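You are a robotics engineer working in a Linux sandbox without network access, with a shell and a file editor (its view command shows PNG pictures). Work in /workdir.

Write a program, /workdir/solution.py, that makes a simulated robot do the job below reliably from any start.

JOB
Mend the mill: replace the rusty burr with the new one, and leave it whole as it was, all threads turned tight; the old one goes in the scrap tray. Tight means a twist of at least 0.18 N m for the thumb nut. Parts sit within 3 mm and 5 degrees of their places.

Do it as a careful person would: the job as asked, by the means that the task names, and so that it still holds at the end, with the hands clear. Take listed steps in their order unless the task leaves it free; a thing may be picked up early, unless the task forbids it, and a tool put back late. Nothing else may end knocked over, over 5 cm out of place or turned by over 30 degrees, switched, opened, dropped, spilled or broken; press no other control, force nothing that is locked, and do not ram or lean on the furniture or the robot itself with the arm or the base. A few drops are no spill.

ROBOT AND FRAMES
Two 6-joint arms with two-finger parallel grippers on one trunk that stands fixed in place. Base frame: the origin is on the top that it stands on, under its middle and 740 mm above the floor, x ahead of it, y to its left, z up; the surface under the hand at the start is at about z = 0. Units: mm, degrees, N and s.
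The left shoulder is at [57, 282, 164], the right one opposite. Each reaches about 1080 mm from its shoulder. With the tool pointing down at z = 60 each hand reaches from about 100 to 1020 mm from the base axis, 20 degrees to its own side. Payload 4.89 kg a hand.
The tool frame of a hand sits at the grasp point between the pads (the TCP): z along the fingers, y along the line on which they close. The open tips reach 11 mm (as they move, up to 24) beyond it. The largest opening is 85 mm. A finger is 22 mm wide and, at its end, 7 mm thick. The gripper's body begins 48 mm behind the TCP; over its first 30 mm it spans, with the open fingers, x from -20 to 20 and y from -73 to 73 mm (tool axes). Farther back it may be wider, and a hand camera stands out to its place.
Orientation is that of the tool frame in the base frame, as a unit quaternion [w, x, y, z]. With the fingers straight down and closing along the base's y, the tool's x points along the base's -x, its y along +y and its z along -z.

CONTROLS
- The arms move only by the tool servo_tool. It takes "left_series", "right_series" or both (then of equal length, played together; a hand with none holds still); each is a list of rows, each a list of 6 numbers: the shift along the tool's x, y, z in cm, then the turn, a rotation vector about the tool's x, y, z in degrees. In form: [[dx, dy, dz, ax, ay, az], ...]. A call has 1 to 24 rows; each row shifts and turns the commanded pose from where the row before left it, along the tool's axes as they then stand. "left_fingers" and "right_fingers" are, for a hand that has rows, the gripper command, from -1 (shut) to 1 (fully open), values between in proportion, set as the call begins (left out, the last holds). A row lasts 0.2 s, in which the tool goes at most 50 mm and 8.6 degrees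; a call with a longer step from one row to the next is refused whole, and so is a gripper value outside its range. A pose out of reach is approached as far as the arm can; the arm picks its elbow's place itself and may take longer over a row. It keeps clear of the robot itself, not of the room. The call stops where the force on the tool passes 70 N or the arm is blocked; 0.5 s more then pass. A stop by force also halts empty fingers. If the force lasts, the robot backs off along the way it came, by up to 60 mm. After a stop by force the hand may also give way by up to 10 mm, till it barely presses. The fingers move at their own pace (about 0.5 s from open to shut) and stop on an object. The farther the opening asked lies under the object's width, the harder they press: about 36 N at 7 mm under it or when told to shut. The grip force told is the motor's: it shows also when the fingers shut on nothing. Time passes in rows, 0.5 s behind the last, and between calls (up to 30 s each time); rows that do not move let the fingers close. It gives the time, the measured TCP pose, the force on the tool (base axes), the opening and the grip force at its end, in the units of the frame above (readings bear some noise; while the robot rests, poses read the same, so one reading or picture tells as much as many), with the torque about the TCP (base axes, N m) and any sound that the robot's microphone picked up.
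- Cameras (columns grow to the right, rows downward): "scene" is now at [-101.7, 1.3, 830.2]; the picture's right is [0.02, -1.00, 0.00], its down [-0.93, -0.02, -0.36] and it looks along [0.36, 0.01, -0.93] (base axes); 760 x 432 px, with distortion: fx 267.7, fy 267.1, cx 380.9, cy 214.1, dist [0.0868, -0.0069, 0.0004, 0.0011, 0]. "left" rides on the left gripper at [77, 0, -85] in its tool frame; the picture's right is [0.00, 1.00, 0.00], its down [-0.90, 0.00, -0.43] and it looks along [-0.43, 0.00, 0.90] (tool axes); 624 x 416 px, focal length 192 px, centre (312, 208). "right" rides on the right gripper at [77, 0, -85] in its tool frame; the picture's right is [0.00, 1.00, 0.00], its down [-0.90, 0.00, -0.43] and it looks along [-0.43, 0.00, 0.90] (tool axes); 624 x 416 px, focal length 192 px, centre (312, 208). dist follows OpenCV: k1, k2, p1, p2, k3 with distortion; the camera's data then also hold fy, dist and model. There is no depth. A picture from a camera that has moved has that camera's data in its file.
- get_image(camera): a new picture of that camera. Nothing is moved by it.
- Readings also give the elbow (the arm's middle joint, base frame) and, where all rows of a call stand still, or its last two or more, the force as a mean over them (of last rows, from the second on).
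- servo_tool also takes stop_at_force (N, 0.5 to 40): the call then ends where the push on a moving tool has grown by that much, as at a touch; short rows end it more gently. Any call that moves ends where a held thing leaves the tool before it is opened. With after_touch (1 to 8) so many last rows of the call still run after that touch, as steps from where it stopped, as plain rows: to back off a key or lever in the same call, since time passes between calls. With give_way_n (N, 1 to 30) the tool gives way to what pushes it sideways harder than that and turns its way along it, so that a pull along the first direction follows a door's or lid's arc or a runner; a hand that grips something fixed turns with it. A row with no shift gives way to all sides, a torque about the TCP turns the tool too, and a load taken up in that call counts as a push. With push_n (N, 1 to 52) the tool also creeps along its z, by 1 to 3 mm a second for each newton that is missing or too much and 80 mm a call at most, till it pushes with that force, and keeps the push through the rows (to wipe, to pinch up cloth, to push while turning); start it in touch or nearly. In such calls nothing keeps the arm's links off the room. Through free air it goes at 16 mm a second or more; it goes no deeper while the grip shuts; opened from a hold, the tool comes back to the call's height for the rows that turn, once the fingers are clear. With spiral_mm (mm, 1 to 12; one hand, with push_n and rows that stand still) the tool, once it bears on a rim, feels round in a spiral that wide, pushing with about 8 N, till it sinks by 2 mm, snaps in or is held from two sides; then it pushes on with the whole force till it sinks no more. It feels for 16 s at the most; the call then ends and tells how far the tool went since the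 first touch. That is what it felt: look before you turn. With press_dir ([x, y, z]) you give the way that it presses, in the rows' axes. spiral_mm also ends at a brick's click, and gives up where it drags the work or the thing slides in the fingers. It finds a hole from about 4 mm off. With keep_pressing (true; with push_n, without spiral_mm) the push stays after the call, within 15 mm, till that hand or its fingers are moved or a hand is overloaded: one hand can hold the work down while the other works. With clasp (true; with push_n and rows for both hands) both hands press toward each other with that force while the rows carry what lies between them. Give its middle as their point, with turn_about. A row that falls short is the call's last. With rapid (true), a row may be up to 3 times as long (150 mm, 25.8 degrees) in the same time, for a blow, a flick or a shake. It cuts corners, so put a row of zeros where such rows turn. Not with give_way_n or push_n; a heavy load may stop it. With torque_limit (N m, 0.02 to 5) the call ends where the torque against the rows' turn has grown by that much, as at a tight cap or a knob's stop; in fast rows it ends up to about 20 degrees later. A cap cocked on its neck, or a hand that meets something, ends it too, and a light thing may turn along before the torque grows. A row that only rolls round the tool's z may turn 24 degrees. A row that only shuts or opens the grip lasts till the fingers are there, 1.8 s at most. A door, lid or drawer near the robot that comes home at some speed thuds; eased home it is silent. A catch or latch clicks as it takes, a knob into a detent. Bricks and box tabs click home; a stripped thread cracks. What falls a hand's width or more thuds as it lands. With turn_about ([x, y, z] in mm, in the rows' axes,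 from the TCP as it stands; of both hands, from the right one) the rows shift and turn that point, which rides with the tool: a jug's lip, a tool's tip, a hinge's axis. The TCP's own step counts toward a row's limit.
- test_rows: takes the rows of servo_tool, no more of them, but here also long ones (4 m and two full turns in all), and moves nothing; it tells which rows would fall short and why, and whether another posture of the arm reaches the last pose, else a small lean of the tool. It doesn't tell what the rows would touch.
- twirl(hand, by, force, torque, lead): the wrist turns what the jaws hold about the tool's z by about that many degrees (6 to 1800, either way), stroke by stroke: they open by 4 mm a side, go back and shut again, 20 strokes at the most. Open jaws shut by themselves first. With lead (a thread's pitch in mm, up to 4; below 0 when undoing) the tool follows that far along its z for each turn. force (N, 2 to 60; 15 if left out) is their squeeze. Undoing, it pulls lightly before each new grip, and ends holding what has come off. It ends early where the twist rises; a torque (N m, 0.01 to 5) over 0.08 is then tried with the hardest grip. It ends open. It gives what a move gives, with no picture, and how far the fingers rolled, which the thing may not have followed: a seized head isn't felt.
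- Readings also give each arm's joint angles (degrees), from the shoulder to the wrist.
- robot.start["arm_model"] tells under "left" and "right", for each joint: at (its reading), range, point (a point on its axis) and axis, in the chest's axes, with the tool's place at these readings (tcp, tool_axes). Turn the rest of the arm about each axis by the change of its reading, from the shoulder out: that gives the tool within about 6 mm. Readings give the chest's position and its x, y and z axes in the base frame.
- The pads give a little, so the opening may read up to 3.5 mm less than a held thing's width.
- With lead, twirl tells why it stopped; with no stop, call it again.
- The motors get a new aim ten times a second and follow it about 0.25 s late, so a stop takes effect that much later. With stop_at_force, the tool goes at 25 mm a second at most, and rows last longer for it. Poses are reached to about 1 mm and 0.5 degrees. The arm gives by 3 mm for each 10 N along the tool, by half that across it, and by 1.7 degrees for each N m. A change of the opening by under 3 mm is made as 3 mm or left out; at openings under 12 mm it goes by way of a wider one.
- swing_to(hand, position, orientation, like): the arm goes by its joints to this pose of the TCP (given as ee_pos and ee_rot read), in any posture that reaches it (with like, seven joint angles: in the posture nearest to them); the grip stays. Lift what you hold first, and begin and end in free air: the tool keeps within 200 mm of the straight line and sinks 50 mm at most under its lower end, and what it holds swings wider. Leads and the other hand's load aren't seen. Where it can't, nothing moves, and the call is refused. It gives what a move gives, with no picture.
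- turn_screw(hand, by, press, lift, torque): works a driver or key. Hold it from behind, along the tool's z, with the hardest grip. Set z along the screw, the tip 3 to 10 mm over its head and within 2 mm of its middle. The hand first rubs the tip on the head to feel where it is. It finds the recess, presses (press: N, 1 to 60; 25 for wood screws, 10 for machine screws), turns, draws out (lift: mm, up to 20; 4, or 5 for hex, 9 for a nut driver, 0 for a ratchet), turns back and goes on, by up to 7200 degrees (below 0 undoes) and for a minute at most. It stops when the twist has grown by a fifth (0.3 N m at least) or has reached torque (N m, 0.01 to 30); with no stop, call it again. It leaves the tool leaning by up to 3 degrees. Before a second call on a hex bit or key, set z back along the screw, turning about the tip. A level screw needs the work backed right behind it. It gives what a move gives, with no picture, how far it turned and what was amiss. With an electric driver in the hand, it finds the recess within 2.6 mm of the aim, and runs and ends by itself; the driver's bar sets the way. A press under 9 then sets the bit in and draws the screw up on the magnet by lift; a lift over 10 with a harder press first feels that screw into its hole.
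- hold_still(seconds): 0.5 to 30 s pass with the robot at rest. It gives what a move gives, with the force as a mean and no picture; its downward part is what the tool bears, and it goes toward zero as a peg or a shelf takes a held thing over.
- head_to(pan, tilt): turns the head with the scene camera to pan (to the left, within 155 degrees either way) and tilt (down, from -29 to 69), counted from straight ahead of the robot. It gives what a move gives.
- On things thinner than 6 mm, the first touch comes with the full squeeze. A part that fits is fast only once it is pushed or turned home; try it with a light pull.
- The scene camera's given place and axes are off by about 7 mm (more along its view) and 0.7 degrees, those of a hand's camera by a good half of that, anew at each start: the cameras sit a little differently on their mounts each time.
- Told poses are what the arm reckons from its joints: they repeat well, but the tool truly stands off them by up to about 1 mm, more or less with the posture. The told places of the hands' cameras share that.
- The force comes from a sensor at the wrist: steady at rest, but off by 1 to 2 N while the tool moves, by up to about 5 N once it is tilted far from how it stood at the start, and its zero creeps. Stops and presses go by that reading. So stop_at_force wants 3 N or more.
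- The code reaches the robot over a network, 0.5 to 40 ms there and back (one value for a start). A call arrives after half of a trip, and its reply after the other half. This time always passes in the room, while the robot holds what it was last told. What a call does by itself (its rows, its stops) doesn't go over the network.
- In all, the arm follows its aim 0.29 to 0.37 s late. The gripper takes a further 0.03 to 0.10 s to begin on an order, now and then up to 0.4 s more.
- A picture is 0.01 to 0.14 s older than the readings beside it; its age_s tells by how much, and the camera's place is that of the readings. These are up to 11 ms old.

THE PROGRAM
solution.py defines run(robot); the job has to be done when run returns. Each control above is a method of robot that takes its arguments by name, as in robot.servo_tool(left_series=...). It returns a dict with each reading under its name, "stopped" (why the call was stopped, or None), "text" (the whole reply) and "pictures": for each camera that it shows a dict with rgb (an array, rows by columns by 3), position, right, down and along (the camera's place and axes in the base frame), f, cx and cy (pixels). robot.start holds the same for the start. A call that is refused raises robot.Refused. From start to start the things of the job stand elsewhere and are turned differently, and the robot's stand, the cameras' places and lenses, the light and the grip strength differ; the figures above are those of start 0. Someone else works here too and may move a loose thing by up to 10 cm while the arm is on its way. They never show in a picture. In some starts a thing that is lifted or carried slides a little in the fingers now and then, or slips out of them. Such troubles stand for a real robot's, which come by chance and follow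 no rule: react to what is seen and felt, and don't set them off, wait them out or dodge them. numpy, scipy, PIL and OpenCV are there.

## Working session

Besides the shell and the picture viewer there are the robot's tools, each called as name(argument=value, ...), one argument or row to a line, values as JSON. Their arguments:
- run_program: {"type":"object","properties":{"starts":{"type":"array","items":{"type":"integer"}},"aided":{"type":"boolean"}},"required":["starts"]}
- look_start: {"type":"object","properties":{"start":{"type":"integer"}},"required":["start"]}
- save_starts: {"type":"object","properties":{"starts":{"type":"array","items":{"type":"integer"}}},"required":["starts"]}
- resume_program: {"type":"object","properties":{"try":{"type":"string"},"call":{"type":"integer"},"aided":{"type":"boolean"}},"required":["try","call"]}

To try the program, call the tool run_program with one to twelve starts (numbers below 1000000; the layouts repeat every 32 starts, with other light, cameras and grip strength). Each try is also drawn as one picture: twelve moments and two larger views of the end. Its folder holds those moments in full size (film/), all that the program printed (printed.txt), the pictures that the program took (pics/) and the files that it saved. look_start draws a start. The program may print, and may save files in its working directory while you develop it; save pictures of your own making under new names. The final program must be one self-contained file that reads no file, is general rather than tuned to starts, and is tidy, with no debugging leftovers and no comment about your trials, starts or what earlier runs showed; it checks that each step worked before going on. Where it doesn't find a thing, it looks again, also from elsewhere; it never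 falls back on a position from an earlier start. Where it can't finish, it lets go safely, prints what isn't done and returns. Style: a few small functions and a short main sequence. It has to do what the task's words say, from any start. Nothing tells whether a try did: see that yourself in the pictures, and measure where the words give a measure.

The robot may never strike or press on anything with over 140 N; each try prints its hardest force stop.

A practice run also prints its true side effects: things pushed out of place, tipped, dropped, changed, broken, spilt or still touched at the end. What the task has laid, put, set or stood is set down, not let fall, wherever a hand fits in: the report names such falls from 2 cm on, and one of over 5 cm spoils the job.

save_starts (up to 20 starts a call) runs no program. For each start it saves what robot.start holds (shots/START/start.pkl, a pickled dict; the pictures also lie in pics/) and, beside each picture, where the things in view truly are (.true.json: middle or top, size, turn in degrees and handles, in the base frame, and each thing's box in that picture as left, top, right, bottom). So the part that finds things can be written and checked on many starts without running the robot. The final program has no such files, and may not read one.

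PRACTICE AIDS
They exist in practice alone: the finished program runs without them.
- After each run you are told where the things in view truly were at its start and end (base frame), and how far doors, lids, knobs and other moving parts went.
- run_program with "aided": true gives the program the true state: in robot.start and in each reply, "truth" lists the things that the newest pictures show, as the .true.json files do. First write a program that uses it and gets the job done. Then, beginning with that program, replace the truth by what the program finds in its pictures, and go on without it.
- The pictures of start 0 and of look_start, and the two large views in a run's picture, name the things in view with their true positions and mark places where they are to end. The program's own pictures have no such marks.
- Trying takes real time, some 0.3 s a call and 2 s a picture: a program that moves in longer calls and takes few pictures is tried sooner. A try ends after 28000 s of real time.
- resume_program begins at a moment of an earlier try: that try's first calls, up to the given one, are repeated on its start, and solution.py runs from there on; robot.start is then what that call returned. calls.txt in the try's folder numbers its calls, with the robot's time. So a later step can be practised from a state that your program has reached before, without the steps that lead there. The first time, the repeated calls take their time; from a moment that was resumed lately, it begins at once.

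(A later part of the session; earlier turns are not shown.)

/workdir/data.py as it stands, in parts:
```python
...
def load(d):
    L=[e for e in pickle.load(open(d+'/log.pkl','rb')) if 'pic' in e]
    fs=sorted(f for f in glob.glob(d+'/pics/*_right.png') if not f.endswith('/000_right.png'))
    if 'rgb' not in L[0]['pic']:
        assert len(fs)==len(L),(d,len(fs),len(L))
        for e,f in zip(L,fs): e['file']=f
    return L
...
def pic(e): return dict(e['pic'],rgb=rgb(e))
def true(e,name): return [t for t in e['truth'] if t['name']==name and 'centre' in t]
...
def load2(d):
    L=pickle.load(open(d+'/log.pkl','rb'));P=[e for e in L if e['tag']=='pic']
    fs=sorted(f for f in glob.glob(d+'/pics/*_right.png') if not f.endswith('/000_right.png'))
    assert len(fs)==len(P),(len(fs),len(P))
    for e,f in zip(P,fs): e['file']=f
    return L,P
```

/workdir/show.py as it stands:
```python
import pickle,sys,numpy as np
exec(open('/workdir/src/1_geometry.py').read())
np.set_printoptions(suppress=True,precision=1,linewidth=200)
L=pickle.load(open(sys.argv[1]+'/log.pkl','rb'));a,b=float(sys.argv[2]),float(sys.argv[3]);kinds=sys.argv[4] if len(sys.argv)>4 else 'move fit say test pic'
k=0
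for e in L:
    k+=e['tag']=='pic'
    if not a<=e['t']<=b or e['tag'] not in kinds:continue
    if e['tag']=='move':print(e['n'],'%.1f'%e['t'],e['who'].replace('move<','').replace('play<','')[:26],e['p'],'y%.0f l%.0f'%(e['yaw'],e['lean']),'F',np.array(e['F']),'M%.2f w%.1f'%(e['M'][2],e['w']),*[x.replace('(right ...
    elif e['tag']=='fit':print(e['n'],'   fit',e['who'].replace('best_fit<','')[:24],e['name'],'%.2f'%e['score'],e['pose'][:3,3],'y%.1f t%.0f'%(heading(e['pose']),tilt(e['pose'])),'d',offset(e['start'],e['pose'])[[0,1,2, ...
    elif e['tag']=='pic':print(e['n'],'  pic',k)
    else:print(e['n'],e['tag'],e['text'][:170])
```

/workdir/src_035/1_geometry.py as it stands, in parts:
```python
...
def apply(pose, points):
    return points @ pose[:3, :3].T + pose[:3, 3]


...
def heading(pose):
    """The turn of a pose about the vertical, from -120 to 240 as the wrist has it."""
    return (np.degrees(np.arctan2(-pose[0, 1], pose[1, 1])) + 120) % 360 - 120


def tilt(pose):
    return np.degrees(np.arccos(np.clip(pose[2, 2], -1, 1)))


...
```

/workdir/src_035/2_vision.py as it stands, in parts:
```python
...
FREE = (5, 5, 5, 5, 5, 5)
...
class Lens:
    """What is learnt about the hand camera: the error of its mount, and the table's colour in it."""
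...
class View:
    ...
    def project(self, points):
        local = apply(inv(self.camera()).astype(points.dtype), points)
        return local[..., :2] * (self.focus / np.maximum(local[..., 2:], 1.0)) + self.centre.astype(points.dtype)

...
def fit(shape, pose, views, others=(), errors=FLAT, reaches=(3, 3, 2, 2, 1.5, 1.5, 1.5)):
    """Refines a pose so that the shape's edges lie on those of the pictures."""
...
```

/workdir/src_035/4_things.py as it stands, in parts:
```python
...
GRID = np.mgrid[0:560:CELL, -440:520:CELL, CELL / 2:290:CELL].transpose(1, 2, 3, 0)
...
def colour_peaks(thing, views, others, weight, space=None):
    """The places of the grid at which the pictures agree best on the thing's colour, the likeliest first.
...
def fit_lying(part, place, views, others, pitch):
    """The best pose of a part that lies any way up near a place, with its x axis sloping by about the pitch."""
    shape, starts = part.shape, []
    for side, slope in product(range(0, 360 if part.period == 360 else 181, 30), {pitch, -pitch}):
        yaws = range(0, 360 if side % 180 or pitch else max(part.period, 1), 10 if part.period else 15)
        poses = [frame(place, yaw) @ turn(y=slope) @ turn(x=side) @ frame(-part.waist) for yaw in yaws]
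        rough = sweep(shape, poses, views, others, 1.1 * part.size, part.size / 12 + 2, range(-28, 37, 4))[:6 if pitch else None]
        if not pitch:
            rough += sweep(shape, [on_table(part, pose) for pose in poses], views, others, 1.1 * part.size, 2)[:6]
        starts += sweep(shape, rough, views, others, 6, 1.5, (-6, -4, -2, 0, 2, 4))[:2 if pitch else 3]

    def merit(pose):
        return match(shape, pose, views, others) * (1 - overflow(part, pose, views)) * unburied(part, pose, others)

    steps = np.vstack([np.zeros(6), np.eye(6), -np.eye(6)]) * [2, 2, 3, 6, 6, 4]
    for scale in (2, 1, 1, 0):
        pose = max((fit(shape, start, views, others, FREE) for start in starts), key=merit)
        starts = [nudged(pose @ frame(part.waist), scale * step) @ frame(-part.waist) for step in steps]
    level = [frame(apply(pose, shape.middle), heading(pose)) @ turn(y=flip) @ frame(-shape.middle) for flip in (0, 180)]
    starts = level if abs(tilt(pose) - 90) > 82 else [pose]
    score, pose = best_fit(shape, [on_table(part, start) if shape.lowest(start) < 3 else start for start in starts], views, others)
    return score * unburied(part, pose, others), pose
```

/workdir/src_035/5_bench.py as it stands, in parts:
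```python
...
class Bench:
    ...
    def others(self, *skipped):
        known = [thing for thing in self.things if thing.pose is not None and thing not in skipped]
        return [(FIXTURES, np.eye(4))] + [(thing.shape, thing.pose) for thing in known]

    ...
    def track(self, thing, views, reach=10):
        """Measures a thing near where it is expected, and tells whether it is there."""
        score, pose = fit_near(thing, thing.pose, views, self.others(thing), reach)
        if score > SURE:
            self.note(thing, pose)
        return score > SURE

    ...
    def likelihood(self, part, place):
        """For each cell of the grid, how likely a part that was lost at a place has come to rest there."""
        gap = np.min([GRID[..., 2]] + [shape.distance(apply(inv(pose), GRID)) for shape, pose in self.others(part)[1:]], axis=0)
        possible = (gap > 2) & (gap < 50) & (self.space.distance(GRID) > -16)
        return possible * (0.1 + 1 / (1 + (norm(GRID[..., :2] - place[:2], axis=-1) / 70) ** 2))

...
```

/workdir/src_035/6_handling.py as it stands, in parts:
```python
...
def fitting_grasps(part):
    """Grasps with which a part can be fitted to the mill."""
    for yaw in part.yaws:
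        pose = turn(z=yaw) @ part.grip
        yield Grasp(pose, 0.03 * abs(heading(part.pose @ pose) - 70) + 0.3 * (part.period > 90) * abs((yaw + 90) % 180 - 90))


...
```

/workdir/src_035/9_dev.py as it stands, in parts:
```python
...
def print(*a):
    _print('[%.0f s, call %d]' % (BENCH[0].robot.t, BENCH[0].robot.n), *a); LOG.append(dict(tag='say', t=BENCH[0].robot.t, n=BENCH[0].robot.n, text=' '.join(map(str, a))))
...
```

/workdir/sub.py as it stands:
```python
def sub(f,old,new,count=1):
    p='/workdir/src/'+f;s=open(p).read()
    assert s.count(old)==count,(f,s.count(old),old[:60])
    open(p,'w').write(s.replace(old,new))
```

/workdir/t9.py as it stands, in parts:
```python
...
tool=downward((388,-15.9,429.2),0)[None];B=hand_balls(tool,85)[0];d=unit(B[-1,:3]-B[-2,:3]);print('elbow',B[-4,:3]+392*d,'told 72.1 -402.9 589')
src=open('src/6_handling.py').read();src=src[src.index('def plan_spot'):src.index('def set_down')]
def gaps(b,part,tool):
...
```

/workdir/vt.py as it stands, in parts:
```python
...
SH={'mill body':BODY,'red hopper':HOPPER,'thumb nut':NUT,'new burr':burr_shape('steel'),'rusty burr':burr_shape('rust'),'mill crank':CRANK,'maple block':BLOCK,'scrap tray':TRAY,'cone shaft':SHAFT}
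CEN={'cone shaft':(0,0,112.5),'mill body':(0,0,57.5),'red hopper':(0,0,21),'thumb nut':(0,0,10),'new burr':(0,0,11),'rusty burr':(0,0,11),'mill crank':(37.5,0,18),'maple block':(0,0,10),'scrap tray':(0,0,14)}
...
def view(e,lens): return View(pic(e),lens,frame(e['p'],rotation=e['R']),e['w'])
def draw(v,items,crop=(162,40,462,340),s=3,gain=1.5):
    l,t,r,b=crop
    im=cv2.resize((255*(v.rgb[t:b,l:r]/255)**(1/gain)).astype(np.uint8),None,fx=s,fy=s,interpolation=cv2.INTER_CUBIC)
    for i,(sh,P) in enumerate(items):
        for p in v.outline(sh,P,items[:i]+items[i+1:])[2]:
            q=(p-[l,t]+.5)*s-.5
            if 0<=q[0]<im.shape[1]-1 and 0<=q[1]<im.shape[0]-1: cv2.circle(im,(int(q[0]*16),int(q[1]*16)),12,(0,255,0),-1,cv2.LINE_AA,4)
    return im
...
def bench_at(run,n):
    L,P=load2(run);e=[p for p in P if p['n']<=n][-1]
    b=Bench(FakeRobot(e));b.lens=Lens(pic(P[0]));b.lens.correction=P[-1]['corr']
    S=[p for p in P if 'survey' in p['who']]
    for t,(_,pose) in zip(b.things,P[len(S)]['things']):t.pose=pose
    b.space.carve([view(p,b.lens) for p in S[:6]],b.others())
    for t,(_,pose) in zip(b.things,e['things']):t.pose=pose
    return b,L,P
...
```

```bash
cd /workdir && python3 - <<'E'
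from sub import sub
sub('4_things.py','''    steps = np.vstack([np.zeros(6), np.eye(6), -np.eye(6)]) * [2, 2, 3, 6, 6, 4]
    for scale''','''    starts += [fit(shape, start, views, others, FREE, np.geomspace(shape.radius / 2, 3, 11)) for start in starts]
    steps = np.vstack([np.zeros(6), np.eye(6), -np.eye(6)]) * [2, 2, 3, 6, 6, 4]
    for scale''')
sub('6_handling.py','''0.03 * abs(heading(part.pose @ pose) - 70) + 0.3''','''0.1 * abs(heading(part.pose @ pose) - 85) + 0.3''')
E
cat > lb.py <<'E'
# fit_lying on the close views of logged falls whose true place is in view
from vt import *
kinds=sys.argv[1].split(',');k=int(sys.argv[2]);j=0
for r in sorted(glob.glob('runs/02[89]_start*')+glob.glob('runs/03[15]_start*')):
    L,P=load2(r);done=[]
    for e in L:
        if e['tag']=='fit' and e['who'].startswith('fit_lying') and e['name'] in kinds:
            nm={'crank':'mill crank','hopper':'red hopper'}.get(e['name'],e['name'])
            ps=[p for p in P if p['n']<=e['n']][-3:];T=[t for p in ps if p['truth'] for t in true(p,nm)]
            if not T:continue
            t=min(T,key=lambda t:norm(np.array(t['centre'][:2])-ps[1]['p'][:2]))
            if norm(np.array(t['centre'][:2])-ps[1]['p'][:2])>70 or t['centre'][2]<0 or any(norm(np.array(t['centre'])-d)<3 for d in done):continue
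            done.append(np.array(t['centre']));j+=1
            if j%2!=k:continue
            b,_,_=bench_at(r,e['n']);part=[x for x in b.things if x.pose is None][0];V=[view(p,b.lens) for p in ps]
            b.track(b.tray,V,36);O=b.others();w=b.likelihood(part,np.array(t['centre']));c=np.array(t['centre'])
            near=colour_peaks(part,V,O,w*(norm(GRID-c,axis=-1)<70),b.space);t0=time.time();out=[]
            for pitch in (0,25,50,75) if part.period>90 else (0,):
                s,p=fit_lying(part,near[0],V,O,pitch);err=norm(apply(p,np.array(CEN[nm],float))-c);out.append('%.2f/%.0f/t%.0f'%(s,err,tilt(p)))
                if s>0.38:break
            print(r[5:],e['n'],e['name'],'was %.2f'%e['score'],'true t%d z%d'%(t['tilt'],c[2]),*out,'%.0fs'%(time.time()-t0),flush=True)
E
nohup python3 lb.py hopper,crank 0 > lb0.txt 2>&1 &
nohup python3 lb.py hopper,crank 1 > lb1.txt 2>&1 &
sleep 575; cat lb0.txt lb1.txt
```

```text
028_start0 676 crank was 0.81 true t0 z18 0.81/1/t0 109s
028_start19 47 crank was 0.53 true t107 z13 0.54/1/t106 97s
028_start19 586 crank was 0.64 true t90 z12 0.64/1/t90 99s
028_start24 48 crank was 0.58 true t90 z12 0.58/1/t91 87s
028_start3 46 crank was 0.57 true t90 z12 0.56/1/t88 88s
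028_start0 404 hopper was 0.75 true t0 z21 0.75/1/t0 89s
028_start10 313 hopper was 0.33 true t72 z37 0.65/2/t72 85s
028_start19 292 hopper was 0.41 true t85 z30 0.47/2/t86 83s
028_start23 164 hopper was 0.62 true t0 z21 0.62/2/t0 81s
028_start28 680 crank was 0.68 true t90 z12 0.68/1/t90 81s
```

```bash
cd /workdir && python3 show.py runs/035_start75 940 962 "move say test" | cut -c1-210; python3 show.py runs/035_start75 1015 1036 "move say test" | cut -c1-170; sleep 500; cat lb0.txt lb1.txt
```

```text
504 953.5 arrive [ 202.5 -175.    91.3] y-0 l0 F [-0.1 -0.8 -0.3] M0.03 w42.4
505 954.5 arrive [ 202.5 -174.8   78.6] y-0 l0 F [ 0.1 -1.2  0.2] M0.02 w42.4
507 956.2 take [ 201.3 -175.2   71. ] y-0 l0 F [-0.4 -0.8  0. ] M0.02 w42.4
508 958.6 take [ 201.8 -174.8   38. ] y-0 l0 F [ 0.2 -0.5  1.8] M0.01 w42.4 stopped in row 9 : the force on the tool changed by as much as was asked
508 say Trying again: the fingers met something on their way to the crank.
509 959.8 grip<back_off [ 201.8 -174.8   38. ] y-0 l0 F [ 0.  -1.2 -0.1] M0.02 w50.5
510 961.4 back_off [ 201.  -175.3   82.8] y-0 l0 F [-0.4 -0.9 -0.3] M-0.01 w50.5
529 1024.5 arrive [ 165.4 -165.4   92.3] y-15 l0 F [ 0.3 -1.1  0. ] M0.01 w42.1
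530 1026.3 arrive [ 165.8 -165.3   92.4] y-15 l35 F [-1.1  0.4  1.7] M-0.01 w42.1
531 1027.3 arrive [ 165.7 -165.1   69.5] y-15 l35 F [-0.8  0.   2.4] M0.02 w42.1
533 1029.3 take [ 168.7 -166.5   64.3] y-16 l35 F [-1.1 -0.2  2.2] M0.04 w42.1
534 1031.7 take [ 190.2 -172.5   33. ] y-16 l35 F [-0.7 -0.2  2.1] M0.02 w42.1
535 1032.9 grip<take [ 189.4 -171.5   35. ] y-15 l35 F [-1.8 -0.6  8.3] M0.06 w25.7
536 1033.9 lift_off [ 190.3 -172.2   42.3] y-15 l35 F [-0.9  0.1  1.3] M-0.01 w0.0 stopped in row 3 : the held thing left the tool
536 say Trying again: the crank slipped out of the fingers.
537 1035.5 back_off [ 165.7 -164.9   79.2] y-15 l35 F [-0.3 -0.3  1.1] M0.00 w0.0
028_start0 676 crank was 0.81 true t0 z18 0.81/1/t0 109s
028_start19 47 crank was 0.53 true t107 z13 0.54/1/t106 97s
028_start19 586 crank was 0.64 true t90 z12 0.64/1/t90 99s
028_start24 48 crank was 0.58 true t90 z12 0.58/1/t91 87s
028_start3 46 crank was 0.57 true t90 z12 0.56/1/t88 88s
028_start6 288 hopper was 0.55 true t0 z21 0.56/2/t0 87s
028_start8 46 crank was 0.61 true t0 z18 0.61/1/t0 106s
028_start8 662 crank was 0.63 true t90 z12 0.64/1/t89 96s
029_start10 266 hopper was 0.23 true t17 z38 0.69/2/t17 80s
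028_start0 404 hopper was 0.75 true t0 z21 0.75/1/t0 89s
028_start10 313 hopper was 0.33 true t72 z37 0.65/2/t72 85s
028_start19 292 hopper was 0.41 true t85 z30 0.47/2/t86 83s
028_start23 164 hopper was 0.62 true t0 z21 0.62/2/t0 81s
028_start28 680 crank was 0.68 true t90 z12 0.68/1/t90 81s
028_start6 46 crank was 0.61 true t75 z14 0.61/1/t75 91s
028_start6 454 hopper was 0.29 true t17 z29 0.53/1/t18 89s
028_start8 468 hopper was 0.57 true t0 z21 0.57/1/t0 89s
```

```bash
cd /workdir && python3 show.py runs/035_start75 915 956 "fit" | cut -c1-170 | tail -6; cat > cv.py <<'E'
from vt import *
from PIL import Image
r=sys.argv[1];L,P=load2('runs/'+r);lens=Lens(pic(P[0]));lens.correction=P[-1]['corr'];row=[]
for n in map(int,sys.argv[3:]):
    p=[p for p in P if p['n']==n][0];f=[e for e in L if e['tag']=='fit' and e['n']>=n and e['name']==sys.argv[2] and 'look_around' not in e['who']][0]
    sh=SH[{'crank':'mill crank','hopper':'red hopper'}.get(f['name'],f['name'])];v=view(p,lens);c=v.project(apply(f['pose'],sh.middle[None]))[0].astype(int)
    c=np.clip(c,90,v.size-90);row.append(draw(v,[(sh,f['pose'])],(c[0]-90,c[1]-90,c[0]+90,c[1]+90),2))
Image.fromarray(np.hstack(row)).save('pics/n1.png')
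E
python3 - <<'E'
import pickle
L=pickle.load(open('/workdir/runs/035_start75/log.pkl','rb'));print([e['n'] for e in L if e['tag']=='pic' and 490<e['n']<540])
E
python3 cv.py 035_start75 crank 500 506 526 532
```

```text
500    fit fit_near<track<look_arou mill 0.39 [166.8  32.1  -0. ] y-107.4 t0 d [-0.4  1.   0.   0.3]
500    fit fit_near<track<look_arou block 0.43 [ 138.7 -169.9   -0. ] y70.2 t0 d [-2.6 -0.4 -0.   0.3]
500    fit fit_lying<sightings<find crank 0.53 [ 165.1 -103.4   12.5] y104.9 t92 d [ 0.4 -0.  -0.  -0. ]
506    fit fit_near<track<approach crank 0.56 [ 164.7 -103.3   12.5] y104.4 t92 d [-0.4  0.1 -0.  -0.5]
[492, 495, 498, 500, 506, 515, 517, 519, 522, 524, 526, 532]
```

View /workdir/pics/n1.png

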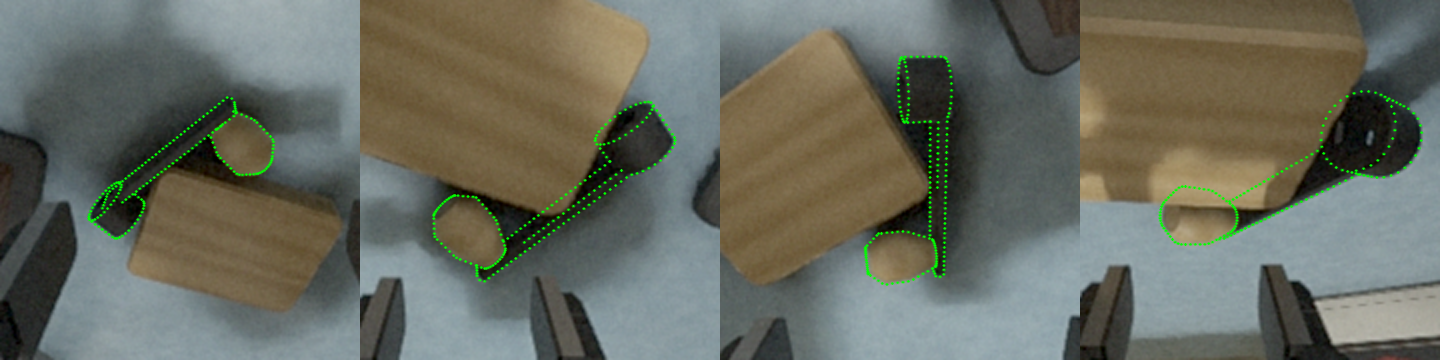

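```bash
cd /workdir && ps aux | grep -c "lb.py" ; tail -n 5 lb0.txt lb1.txt; cat build.sh; wc -l src/*; cat src/1_geometry.py src/2_vision.py
```

```text
3
==> lb0.txt <==
029_start23 162 hopper was 0.57 true t180 z21 0.57/1/t180 63s
029_start23 437 hopper was 0.54 true t180 z21 0.54/2/t180 82s
029_start24 367 hopper was 0.27 true t18 z44 0.64/1/t19 77s
029_start3 47 crank was 0.55 true t90 z12 0.55/1/t93 94s
029_start6 380 hopper was 0.48 true t85 z30 0.07/61/t0 0.10/62/t154 0.10/63/t128 0.03/118/t103 363s

==> lb1.txt <==
029_start19 289 hopper was 0.50 true t0 z21 0.50/1/t0 78s
029_start21 737 hopper was 0.20 true t51 z74 0.19/10/t44 0.17/8/t34 0.24/39/t129 0.20/10/t104 315s
029_start23 368 hopper was 0.50 true t180 z21 0.50/2/t180 83s
029_start24 46 crank was 0.61 true t75 z14 0.61/1/t77 100s
029_start28 624 crank was 0.54 true t90 z12 0.54/2/t91 106s
#!/bin/bash
cd /workdir
if [ "$1" = final ]; then cat src/[1-8]_*.py > solution.py; else cat src/[1-8]_*.py src/9_dev.py $1 > solution.py; fi
python3 -c "import ast;ast.parse(open('solution.py').read())" && wc -l solution.py
  216 src/1_geometry.py
  189 src/2_vision.py
  137 src/3_hand.py
  154 src/4_things.py
  191 src/5_bench.py
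  235 src/6_handling.py
  319 src/7_job.py
   45 src/9_dev.py
 1486 total
"""Mend the mill: take it apart, swap the rusty burr for the new one, and put it together again.

The right hand does the work and finds everything with its camera, by matching models of the parts.
Poses are 4 x 4 matrices in the base frame; lengths are in mm and angles in degrees.
"""
from collections import namedtuple
from itertools import chain, compress, product

import cv2
import numpy as np
from numpy.linalg import inv, norm
from scipy import ndimage
from scipy.spatial.transform import Rotation


# ---------------------------------------------------------------- geometry

def frame(position=(0, 0, 0), yaw=0.0, rotation=None):
    pose = np.eye(4)
    pose[:3, :3] = Rotation.from_euler("z", yaw, degrees=True).as_matrix() if rotation is None else rotation
    pose[:3, 3] = position
    return pose


def turn(x=0.0, y=0.0, z=0.0):
    return frame(rotation=Rotation.from_rotvec([x, y, z], degrees=True).as_matrix())


def lifted(pose, height):
    return frame((0, 0, height)) @ pose


def apply(pose, points):
    return points @ pose[:3, :3].T + pose[:3, 3]


def unit(vectors):
    return vectors / np.maximum(norm(vectors, axis=-1, keepdims=True), 1e-9)


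def heading(pose):
    """The turn of a pose about the vertical, from -120 to 240 as the wrist has it."""
    return (np.degrees(np.arctan2(-pose[0, 1], pose[1, 1])) + 120) % 360 - 120


def tilt(pose):
    return np.degrees(np.arccos(np.clip(pose[2, 2], -1, 1)))


def offset(start, end):
    """The shift and the rotation vector that lead from one pose to another."""
    rotation = Rotation.from_matrix(end[:3, :3] @ start[:3, :3].T)
    return np.r_[end[:3, 3] - start[:3, 3], rotation.as_rotvec(degrees=True)]


def nudged(pose, step):
    return frame(pose[:3, 3] + step[:3], rotation=(turn(*step[3:]) @ pose)[:3, :3])


def at_height(pose, height):
    return lifted(pose, height - pose[2, 3])


def spun(pose, angle):
    return nudged(pose, (0, 0, 0, 0, 0, angle))


def downward(position, yaw):
    """The tool pointing straight down, with its camera on the side away from yaw."""
    return frame(position, yaw) @ turn(y=180)


def between(start, goal, step, angle=8.4):
    """Evenly spaced poses from one to another, by a turn about the vertical that the wrist can make."""
    swing = heading(goal) - heading(start)
    change = offset(start, spun(goal, -swing))
    count = int(max(norm(change[:3]) / step, (abs(swing) + norm(change[3:])) / angle)) + 1
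    return np.array([spun(nudged(start, change * share), swing * share) for share in np.linspace(0, 1, count + 1)])


# ---------------------------------------------------------------- shapes

def circle(radius, corners=32):
    angle = np.arange(corners) * 2 * np.pi / corners
    return radius * np.c_[np.cos(angle), np.sin(angle)]


def box(half_x, half_y):
    return np.array([[1.0, 1], [-1, 1], [-1, -1], [1, -1]]) * [half_x, half_y]


def rounded(half_x, half_y, radius):
    arcs = circle(radius, 12)[np.add.outer([0, 3, 6, 9], range(4)).ravel() % 12]
    return np.repeat(box(half_x - radius, half_y - radius), 4, axis=0) + arcs


def solid(outline, heights, colour="iron", scales=1.0, at=(0, 0)):
    """A convex body, given as rings of one outline at rising heights."""
    scales = np.broadcast_to(scales, len(heights))
    return np.array([np.c_[outline * s + at, np.full(len(outline), z)] for z, s in zip(heights, scales)]), colour


def hole(outline, height, facing=1, at=(0, 0)):
    """The rim of a hole in a level face."""
    return np.c_[outline + at, np.full(len(outline), height)], [0, 0, 40 * facing]


# Bounds on log(red / green), log(green / blue) and log brightness, each counted from the table's.
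COLOURS = {
    "table": ((-0.1, -0.1, -1.2), (0.11, 0.17, 0.6)),
    "iron": ((0, -0.05, -4), (0.5, 0.5, -0.85)),
    "steel": ((0.11, 0.02, -1.3), (0.38, 0.45, 1)),
    "brass": ((0.1, 0.68, -3), (0.75, 4, 1)),
    "wood": ((0.22, 0.3, -1.1), (0.45, 0.63, 1)),
    "rust": ((0.52, 0.28, -2), (0.92, 0.8, 1)),
    "red": ((0.55, -0.1, -3), (4, 0.8, 1)),
    "blue": ((-0.7, -1, -3), (0.06, -0.18, 1)),
}


class Shape:
    """Convex solids and hole rims, sampled along their edges."""

    def __init__(self, solids, holes=(), spacing=2.5):
        edges, self.hulls = [], []
        for rings, colour in solids:
            ahead = np.roll(rings, -1, axis=1)
            sides = unit(np.cross(ahead[:-1] - rings[:-1], rings[1:] - rings[:-1]))
            up = np.tile([0.0, 0, 1], (1, rings.shape[1], 1))
            faces = np.concatenate([-up, sides, up]) * np.r_[40, np.diff(rings[:, 0, 2]), 40][:, None, None]
            level = np.concatenate([rings, ahead, faces[:-1], faces[1:]], 2)
            rising = np.concatenate([rings[:-1], rings[1:], 20 * sides, 20 * np.roll(sides, 1, axis=1)], 2)
            rows = np.concatenate([level, rising]).reshape(-1, 12)
            edges.append(np.c_[rows, np.tile([*rings.mean((0, 1)), list(COLOURS).index(colour)], (len(rows), 1))])
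            normals = np.vstack([sides.reshape(-1, 3), [[0, 0, -1], [0, 0, 1]]])
            self.hulls.append((normals, (rings.reshape(-1, 3) @ normals.T).max(0)))
        for ring, facing in holes:
            edges.append(np.c_[ring, np.roll(ring, -1, axis=0), np.tile([*facing, 0, 0, 0, 0, 0, 0, -1], (len(ring), 1))])
        edges = np.vstack(edges)
        counts = np.maximum(1, np.round(norm(edges[:, 3:6] - edges[:, :3], axis=1) / spacing)).astype(int)
        share = np.concatenate([(np.arange(n) + 0.5) / n for n in counts])[:, None]
        start, end, self.left, self.right, core, colour = np.hsplit(np.repeat(edges, counts, axis=0), [3, 6, 9, 12, 15])
        self.points, self.tangents = start + share * (end - start), unit(end - start)
        self.inner, self.colour = 0.75 * self.points + 0.25 * core, colour[:, 0].astype(int)
        self.sharp = (unit(self.left) * unit(self.right)).sum(1) < 0.5
        self.middle = (self.points.min(0) + self.points.max(0)) / 2
        self.radius = norm(self.points - self.middle, axis=1).max()
        self.sparse = self.points[np.unique(self.points // 10, axis=0, return_index=True)[1]]

    def distance(self, points):
        """How far points lie outside the shape, at least."""
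        distance = norm(points - self.middle, axis=-1) - self.radius
        near = distance < 80
        distance[near] = np.min([(points[near] @ normals.T - offsets).max(-1) for normals, offsets in self.hulls], axis=0)
        return distance

    def lowest(self, pose):
        return (self.points @ pose[2, :3]).min() + pose[2, 3]

    def hides(self, eye, points, margin):
        """Which points cannot be seen from the eye."""
        near = norm(np.cross(unit(points - eye), self.middle - eye), axis=1) < self.radius + 2
        hidden, rays = np.zeros(len(points), bool), points[near] - eye
        for normals, offsets in self.hulls:
            rate = rays @ normals.T + 1e-9
            meet = (offsets + margin - normals @ eye) / rate
            hidden[near] |= np.where(rate < 0, meet, 0).max(1, initial=0) < np.where(rate > 0, meet, 1).min(1, initial=1)
        return hidden

    def seen_edges(self, eye):
        """The samples on the silhouette, and on creases between faces that both show wide enough."""
        sight = (eye - self.points) / ((eye - self.points) ** 2).sum(1, keepdims=True)
        left, right = (self.left * sight).sum(1), (self.right * sight).sum(1)
        index = np.flatnonzero(((left > 0) != (right > 0)) | (self.sharp & (np.minimum(left, right) > 0.02)))
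        return index[~self.hides(eye, self.points[index], -0.2)]


def burr_shape(colour):
    return Shape([solid(rounded(23, 23, 7.1), (0, 22), colour)], [hole(circle(17.4, 40), 22), hole(circle(14), 0, -1)])


def finger_reach(opening):
    """How far the finger tips lie beyond the TCP."""
    return np.sqrt(57.15 ** 2 - (opening / 2 - 4.93) ** 2) - 32.5


def gripper_shape(opening):
    tip, solids = finger_reach(opening), [solid(box(20, 73), (-120, -48))]
    for side in (1, -1):
        solids.append(solid(box(11.2, 4), (tip - 40, tip), at=(0, side * (opening / 2 + 4))))
        solids.append(solid(box(15, 24), (-60, tip - 38), at=(0, side * (opening / 2 + 23))))
    return Shape(solids, spacing=6)


HALF_FLANGE = np.array([[14.9, -28.3], [72, -12.3], [78, -7.3], [78, 7.3], [72, 12.3], [14.9, 28.3]])
BODY = Shape([solid(rounded(95, 60, 11), (0, 9.4)), solid(box(82, 47.7), (9.4, 61.5)),
              solid(rounded(85.5, 50.6, 4), (61.5, 77.7)), solid(rounded(83.4, 49, 6.9), (77.7, 84))]
             + [solid(circle(9, 12), (84, 100), at=(x, 0)) for x in (66, -66)]
             + [solid(circle(3, 8), (100, 115), "steel", at=(x, 0)) for x in (66, -66)], spacing=4)
SHAFT = Shape([solid(circle(6.1, 16), (100, 150.7), "steel"), solid(circle(5.3, 6), (150.7, 162), "steel")], spacing=1.2)
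HOPPER = Shape([solid(np.vstack([HALF_FLANGE, -HALF_FLANGE]), (0, 3), "red"),
                solid(circle(1, 48), (3, 23.3, 42), "red", (21.8, 30.15, 30.15))],
               [hole(circle(26.4, 48), 42)] + [hole(circle(3.5, 12), z, facing, (x, 0))
                                               for x in (66, -66) for z, facing in ((3, 1), (0, -1))])
NUT = Shape([solid(circle(8.5, 24), (0, 6.3), "brass"), solid(circle(12.1), (6.3, 20), "brass")],
            [hole(circle(3.1, 12), 20), hole(circle(3.1, 12), 0, -1)], spacing=2)
CRANK = Shape([solid(circle(12), (0, 16.3)), solid(box(42.5, 6.9), (0, 3.7), at=(42.5, 0)),
               solid(circle(1), (3.7, 16.3, 29.2, 36), "wood", (6.9, 12.1, 12.3, 6.4), (75.2, 0))])
BLOCK = Shape([solid(rounded(49.4, 37.2, 7.2), (0, 20), "wood")], spacing=4)
TRAY = Shape([solid(rounded(59.6, 49.6, 9.3), (0, 4), "blue")]
             + [solid(box(52, 1.5), (4, 28), "blue", at=(0, y)) for y in (48.1, -48.1)]
             + [solid(box(1.5, 42), (4, 28), "blue", at=(x, 0)) for x in (58.1, -58.1)], spacing=4)
ARM_BASE, IDLE_BASE = np.array([60.0, -420.0]), np.array([60.0, 420.0])
# The head's post, the idle arm's base and shoulder, and the shelf on the wall.
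FIXTURES = Shape([solid(circle(42, 12), (0, 500)), solid(circle(75, 12), (0, 235), at=IDLE_BASE),
                  solid(box(70, 100), (95, 235), at=(20, 320)), solid(box(200, 900), (550, 950), at=(625, 0))], spacing=50)


# ---------------------------------------------------------------- pictures

# Expected errors of a pose (x, y, z and turns about them) when it is fitted to pictures.
FLAT = (5, 5, 0.02, 0.005, 0.005, 5)
FREE = (5, 5, 5, 5, 5, 5)
HELD = (0.2, 0.2, 3, 1, 1, 4)
DIRECTIONS = 12


def chroma(rgb):
    logs = np.log(cv2.GaussianBlur(rgb, (0, 0), 0.6) + 8)
    return np.dstack([logs[..., 0] - logs[..., 1], logs[..., 1] - logs[..., 2], logs.max(2)])


def salience(slope, level):
    """How surely a change of colour at this brightness is an edge, from 0 to 1."""
    return slope ** 2 / (slope ** 2 + (0.1 * (level + 60)) ** 2)


class Lens:
    """What is learnt about the hand camera: the error of its mount, and the table's colour in it."""

    def __init__(self, picture):
        colours = chroma(picture["rgb"].astype(np.float32))[20:220, 150:470].reshape(-1, 3)
        lit = (colours[:, 2] > np.median(colours[:, 2])) & (colours[:, 0] < np.percentile(colours[:, 0], 60))
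        self.table, self.correction = np.median(colours[lit], axis=0), np.eye(4)


class View:
    """A picture of the hand camera, with maps of its colours and edge directions."""

    def __init__(self, picture, lens, tool, opening):
        self.lens, self.tool, self.gripper = lens, tool, gripper_shape(opening)
        self.rgb = picture["rgb"].astype(np.float32)
        self.focus, self.centre = picture["f"], np.array([picture["cx"], picture["cy"]]) - 0.5
        self.size = np.array(self.rgb.shape[1::-1])
        axes = Rotation.from_matrix(np.array([picture["right"], picture["down"], picture["along"]]).T)
        self.told = frame(picture["position"], rotation=axes.as_matrix())
        colours = chroma(self.rgb) - lens.table
        inside = [np.minimum(colours - low, high - colours) * [12, 12, 4] + 0.5 for low, high in COLOURS.values()]
        self.colours = np.clip(np.min(inside, axis=3), 0, 1).astype(np.float16)
        self.glare = 0.7 * (self.rgb[..., :2].min(2) > 240).astype(np.float16)
        soft = cv2.GaussianBlur(self.rgb, (0, 0), 0.6)
        dx, dy = cv2.Sobel(soft, -1, 1, 0, scale=0.2), cv2.Sobel(soft, -1, 0, 1, scale=0.2)
        slope = np.hypot(norm(dx, axis=2), norm(dy, axis=2))
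        double = np.arctan2(2 * (dx * dy).sum(2), (dx * dx - dy * dy).sum(2))
        strength = salience(slope, norm(soft, axis=2)) * (slope >= 0.6 * cv2.dilate(slope, np.ones((3, 3))))
        maps = [strength * (0.5 + 0.5 * np.cos(double - 2 * np.pi * k / DIRECTIONS)) ** 6 for k in range(DIRECTIONS)]
        self.edges = np.array([cv2.GaussianBlur(cv2.dilate(m, np.ones((2, 2))), (0, 0), 0.8) for m in maps], np.float16)

    def camera(self):
        return self.told @ self.lens.correction

    def project(self, points):
        local = apply(inv(self.camera()).astype(points.dtype), points)
        return local[..., :2] * (self.focus / np.maximum(local[..., 2:], 1.0)) + self.centre.astype(points.dtype)

    def sample(self, maps, layer, points):
        pixels = (self.project(points) + 0.5).astype(np.int32)
        column, row = np.clip(pixels[..., 0], 0, self.size[0] - 1), np.clip(pixels[..., 1], 0, self.size[1] - 1)
        return maps.ravel().take((layer * self.size[1] + row) * self.size[0] + column).astype(np.float32)

    def colour(self, name, points):
        return self.sample(self.colours, list(COLOURS).index(name), points)

    def clear(self, points, others=()):
        """Which points lie in the picture, hidden neither by the gripper nor by other things."""
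        pixels, eye = self.project(points), self.camera()[:3, 3]
        clear = ((pixels > 3) & (pixels < self.size - 4)).all(1)
        nearer = points + 2 * unit(eye - points)
        for shape, pose in [(self.gripper, self.tool), *others]:
            back = inv(pose)
            clear[clear] = ~shape.hides(apply(back, eye), apply(back, nearer[clear]), 0.7)
        return clear

    def ground(self, points):
        """Where the lines of sight through points meet the table."""
        eye = self.camera()[:3, 3]
        return eye + (points - eye) * eye[2] / np.maximum(eye[2] - points[:, 2:], 1)

    def outline(self, shape, pose, others=(), most=1000):
        """The edge samples that should show: their numbers, places, pixels and normals in the picture."""
        index = shape.seen_edges(apply(inv(pose), self.camera()[:3, 3]))
        index = index[::len(index) // most + 1]
        index = index[self.clear(apply(pose, shape.points[index]), others)]
        points = apply(pose, shape.points[index])
        pixels = self.project(points)
        along = self.project(points + shape.tangents[index] @ pose[:3, :3].T) - pixels
        return index, points, pixels, unit(along)[:, ::-1] * [1, -1]

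    def edge_offsets(self, pixels, normals, reach):
        """How far along each normal the nearest clear edge lies, and how clear it is."""
        steps = np.arange(-reach - 1.5, reach + 1.6, 0.5)
        profile = 0
        for shift in (-0.8, 0, 0.8):
            at = (pixels + shift * normals[:, ::-1] * [1, -1])[:, None] + steps[:, None] * normals[:, None]
            profile = profile + cv2.remap(self.rgb, at.astype(np.float32), None, cv2.INTER_CUBIC) / 3
        slope = norm(profile[:, 3:] - profile[:, :-3], axis=2)
        level = norm(profile[:, 3:] + profile[:, :-3], axis=2)[:, 1:-1] / 2
        before, peak, after = slope[:, :-2], slope[:, 1:-1], slope[:, 2:]
        place = steps[2:-3] + 0.25 + np.clip(0.25 * (after - before) / np.maximum(2 * peak - before - after, 1e-6), -1, 1)
        strength = np.where((peak >= before) & (peak > after), salience(peak, level), 0)
        best = np.arange(len(pixels)), (strength * np.exp(-0.5 * (place / reach) ** 2)).argmax(1)
        return place[best], strength[best]

    def equations(self, shape, pose, others, reach):
        """Weighted edge offsets, and how they depend on a step of the thing and on one of the camera."""
        index, points, pixels, normals = self.outline(shape, pose, others)
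        if not len(index):
            return np.zeros((0, 13))
        offsets, strength = self.edge_offsets(pixels, normals, reach)
        rates = np.stack([((self.project(points + step) - pixels) * normals).sum(1) / 0.01 for step in np.eye(3) * 0.01], 1)
        camera = self.camera()
        turning = [np.radians(np.cross(points - origin[:3, 3], rates)) for origin in (pose, camera)]
        rows = np.c_[rates, turning[0], -rates @ camera[:3, :3], -turning[1] @ camera[:3, :3], offsets]
        return rows * (np.sqrt(strength) / (1 + (offsets / (0.35 * reach)) ** 2))[:, None]


def fit(shape, pose, views, others=(), errors=FLAT, reaches=(3, 3, 2, 2, 1.5, 1.5, 1.5)):
    """Refines a pose so that the shape's edges lie on those of the pictures."""
    prior, stiffness = pose, 1 / np.square(errors)
    for reach in reaches:
        rows = np.vstack([view.equations(shape, pose, others, reach) for view in views])
        rates = rows[:, :6]
        wanted = rates.T @ rows[:, 12] + stiffness * offset(pose, prior)
        pose = nudged(pose, np.linalg.solve(rates.T @ rates + np.diag(stiffness), wanted))
    return pose


def match(shape, pose, views, others=()):
    """How well edges and colours bear out a pose, from 0 to 1."""
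    edges, colours = [np.zeros(4)], [np.zeros(1)]
    for view in views:
        index, _, pixels, normals = view.outline(shape, pose, others)
        if len(index):
            offsets, strength = view.edge_offsets(pixels, normals, 1.5)
            edges.append(strength * np.exp(-0.5 * (offsets / 0.6) ** 2))
            index = index[shape.colour[index] >= 0]
            inner = apply(pose, shape.inner[index])
            colours.append(np.maximum(view.sample(view.colours, shape.colour[index], inner), view.sample(view.glare, 0, inner)))
    return np.concatenate(edges).mean() * min(1.0, 0.3 + np.concatenate(colours).mean())


def sweep(shape, poses, views, others, reach, step, rises=0):
    """Shifts each pose over a grid, and gives the best shift of each, the likeliest first. Coarse grids go by colour alone."""
    line = np.arange(-(reach // step), reach // step + 1) * step
    shifts = np.stack(np.meshgrid(line, line, rises), -1).reshape(-1, 1, 3).astype(np.float32)
    found = []
    for pose in poses:
        edges, colours = [np.zeros((len(shifts), 4))], [np.zeros((len(shifts), 1))]
        for view in views:
            index, points, _, normals = view.outline(shape, pose, others, 90)
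            if step <= 3:
                direction = np.round(np.arctan2(normals[:, 1], normals[:, 0]) / np.pi * DIRECTIONS).astype(int) % DIRECTIONS
                edges.append(view.sample(view.edges, direction, points.astype(np.float32) + shifts))
            index = index[shape.colour[index] >= 0][::3 if step <= 3 else 1]
            inner = apply(pose, shape.inner[index]).astype(np.float32)
            colours.append(view.sample(view.colours, shape.colour[index], inner + shifts))
        scores = np.hstack(colours).mean(1)
        if step <= 3:
            scores = np.hstack(edges).mean(1) * np.minimum(1, 0.3 + scores)
        scores *= shape.lowest(pose) + shifts[:, 0, 2] > -step - 1
        found.append((scores.max(), frame(shifts[scores.argmax(), 0]) @ pose))
    return [pose for _, pose in sorted(found, key=lambda item: -item[0])]


def best_fit(shape, poses, views, others=(), errors=FLAT):
    fitted = [fit(shape, pose, views, others, errors) for pose in poses]
    return max(((match(shape, pose, views, others), pose) for pose in fitted), key=lambda item: item[0])


def calibrate(lens, shapes, views, poses):
    """Finds the error of the camera's mount from views of one assembly, each with its apparent pose."""
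    lateral = np.vstack([np.c_[np.eye(2), -view.camera()[:2, :3] @ inv(view.told)[:3, :3] @ view.tool[:3, :2]] for view in views])
    solution = np.linalg.lstsq(lateral, np.concatenate([pose[:2, 3] for pose in poses]), rcond=None)[0]
    lens.correction = frame(inv(views[0].told)[:3, :3] @ views[0].tool[:3, :2] @ solution[2:])
    yaw = heading(poses[0]) + np.median([offset(poses[0], pose)[5] for pose in poses])
    pose = frame((*solution[:2], 0), yaw)
    stiffness = 1 / np.square([*FLAT, 4, 4, 4, 0.4, 0.4, 0.4])
    for reach in (5, 5, 4, 4, 3, 3, 2, 2, 1.5, 1.5, 1.5):
        placed = [(shape, pose @ seat) for shape, seat in shapes]
        rows = np.vstack([view.equations(*placed[i], placed[:i] + placed[i + 1:], reach) for view in views for i in (0, 1)])
        rates = rows[:, :12]
        wanted = rates.T @ rows[:, 12] - stiffness * np.r_[np.zeros(6), offset(np.eye(4), lens.correction)]
        step = np.linalg.solve(rates.T @ rates + np.diag(stiffness), wanted)
        pose, lens.correction = nudged(pose, step[:6] * [1, 1, 0, 0, 0, 1]), nudged(lens.correction, step[6:])
    return pose
```

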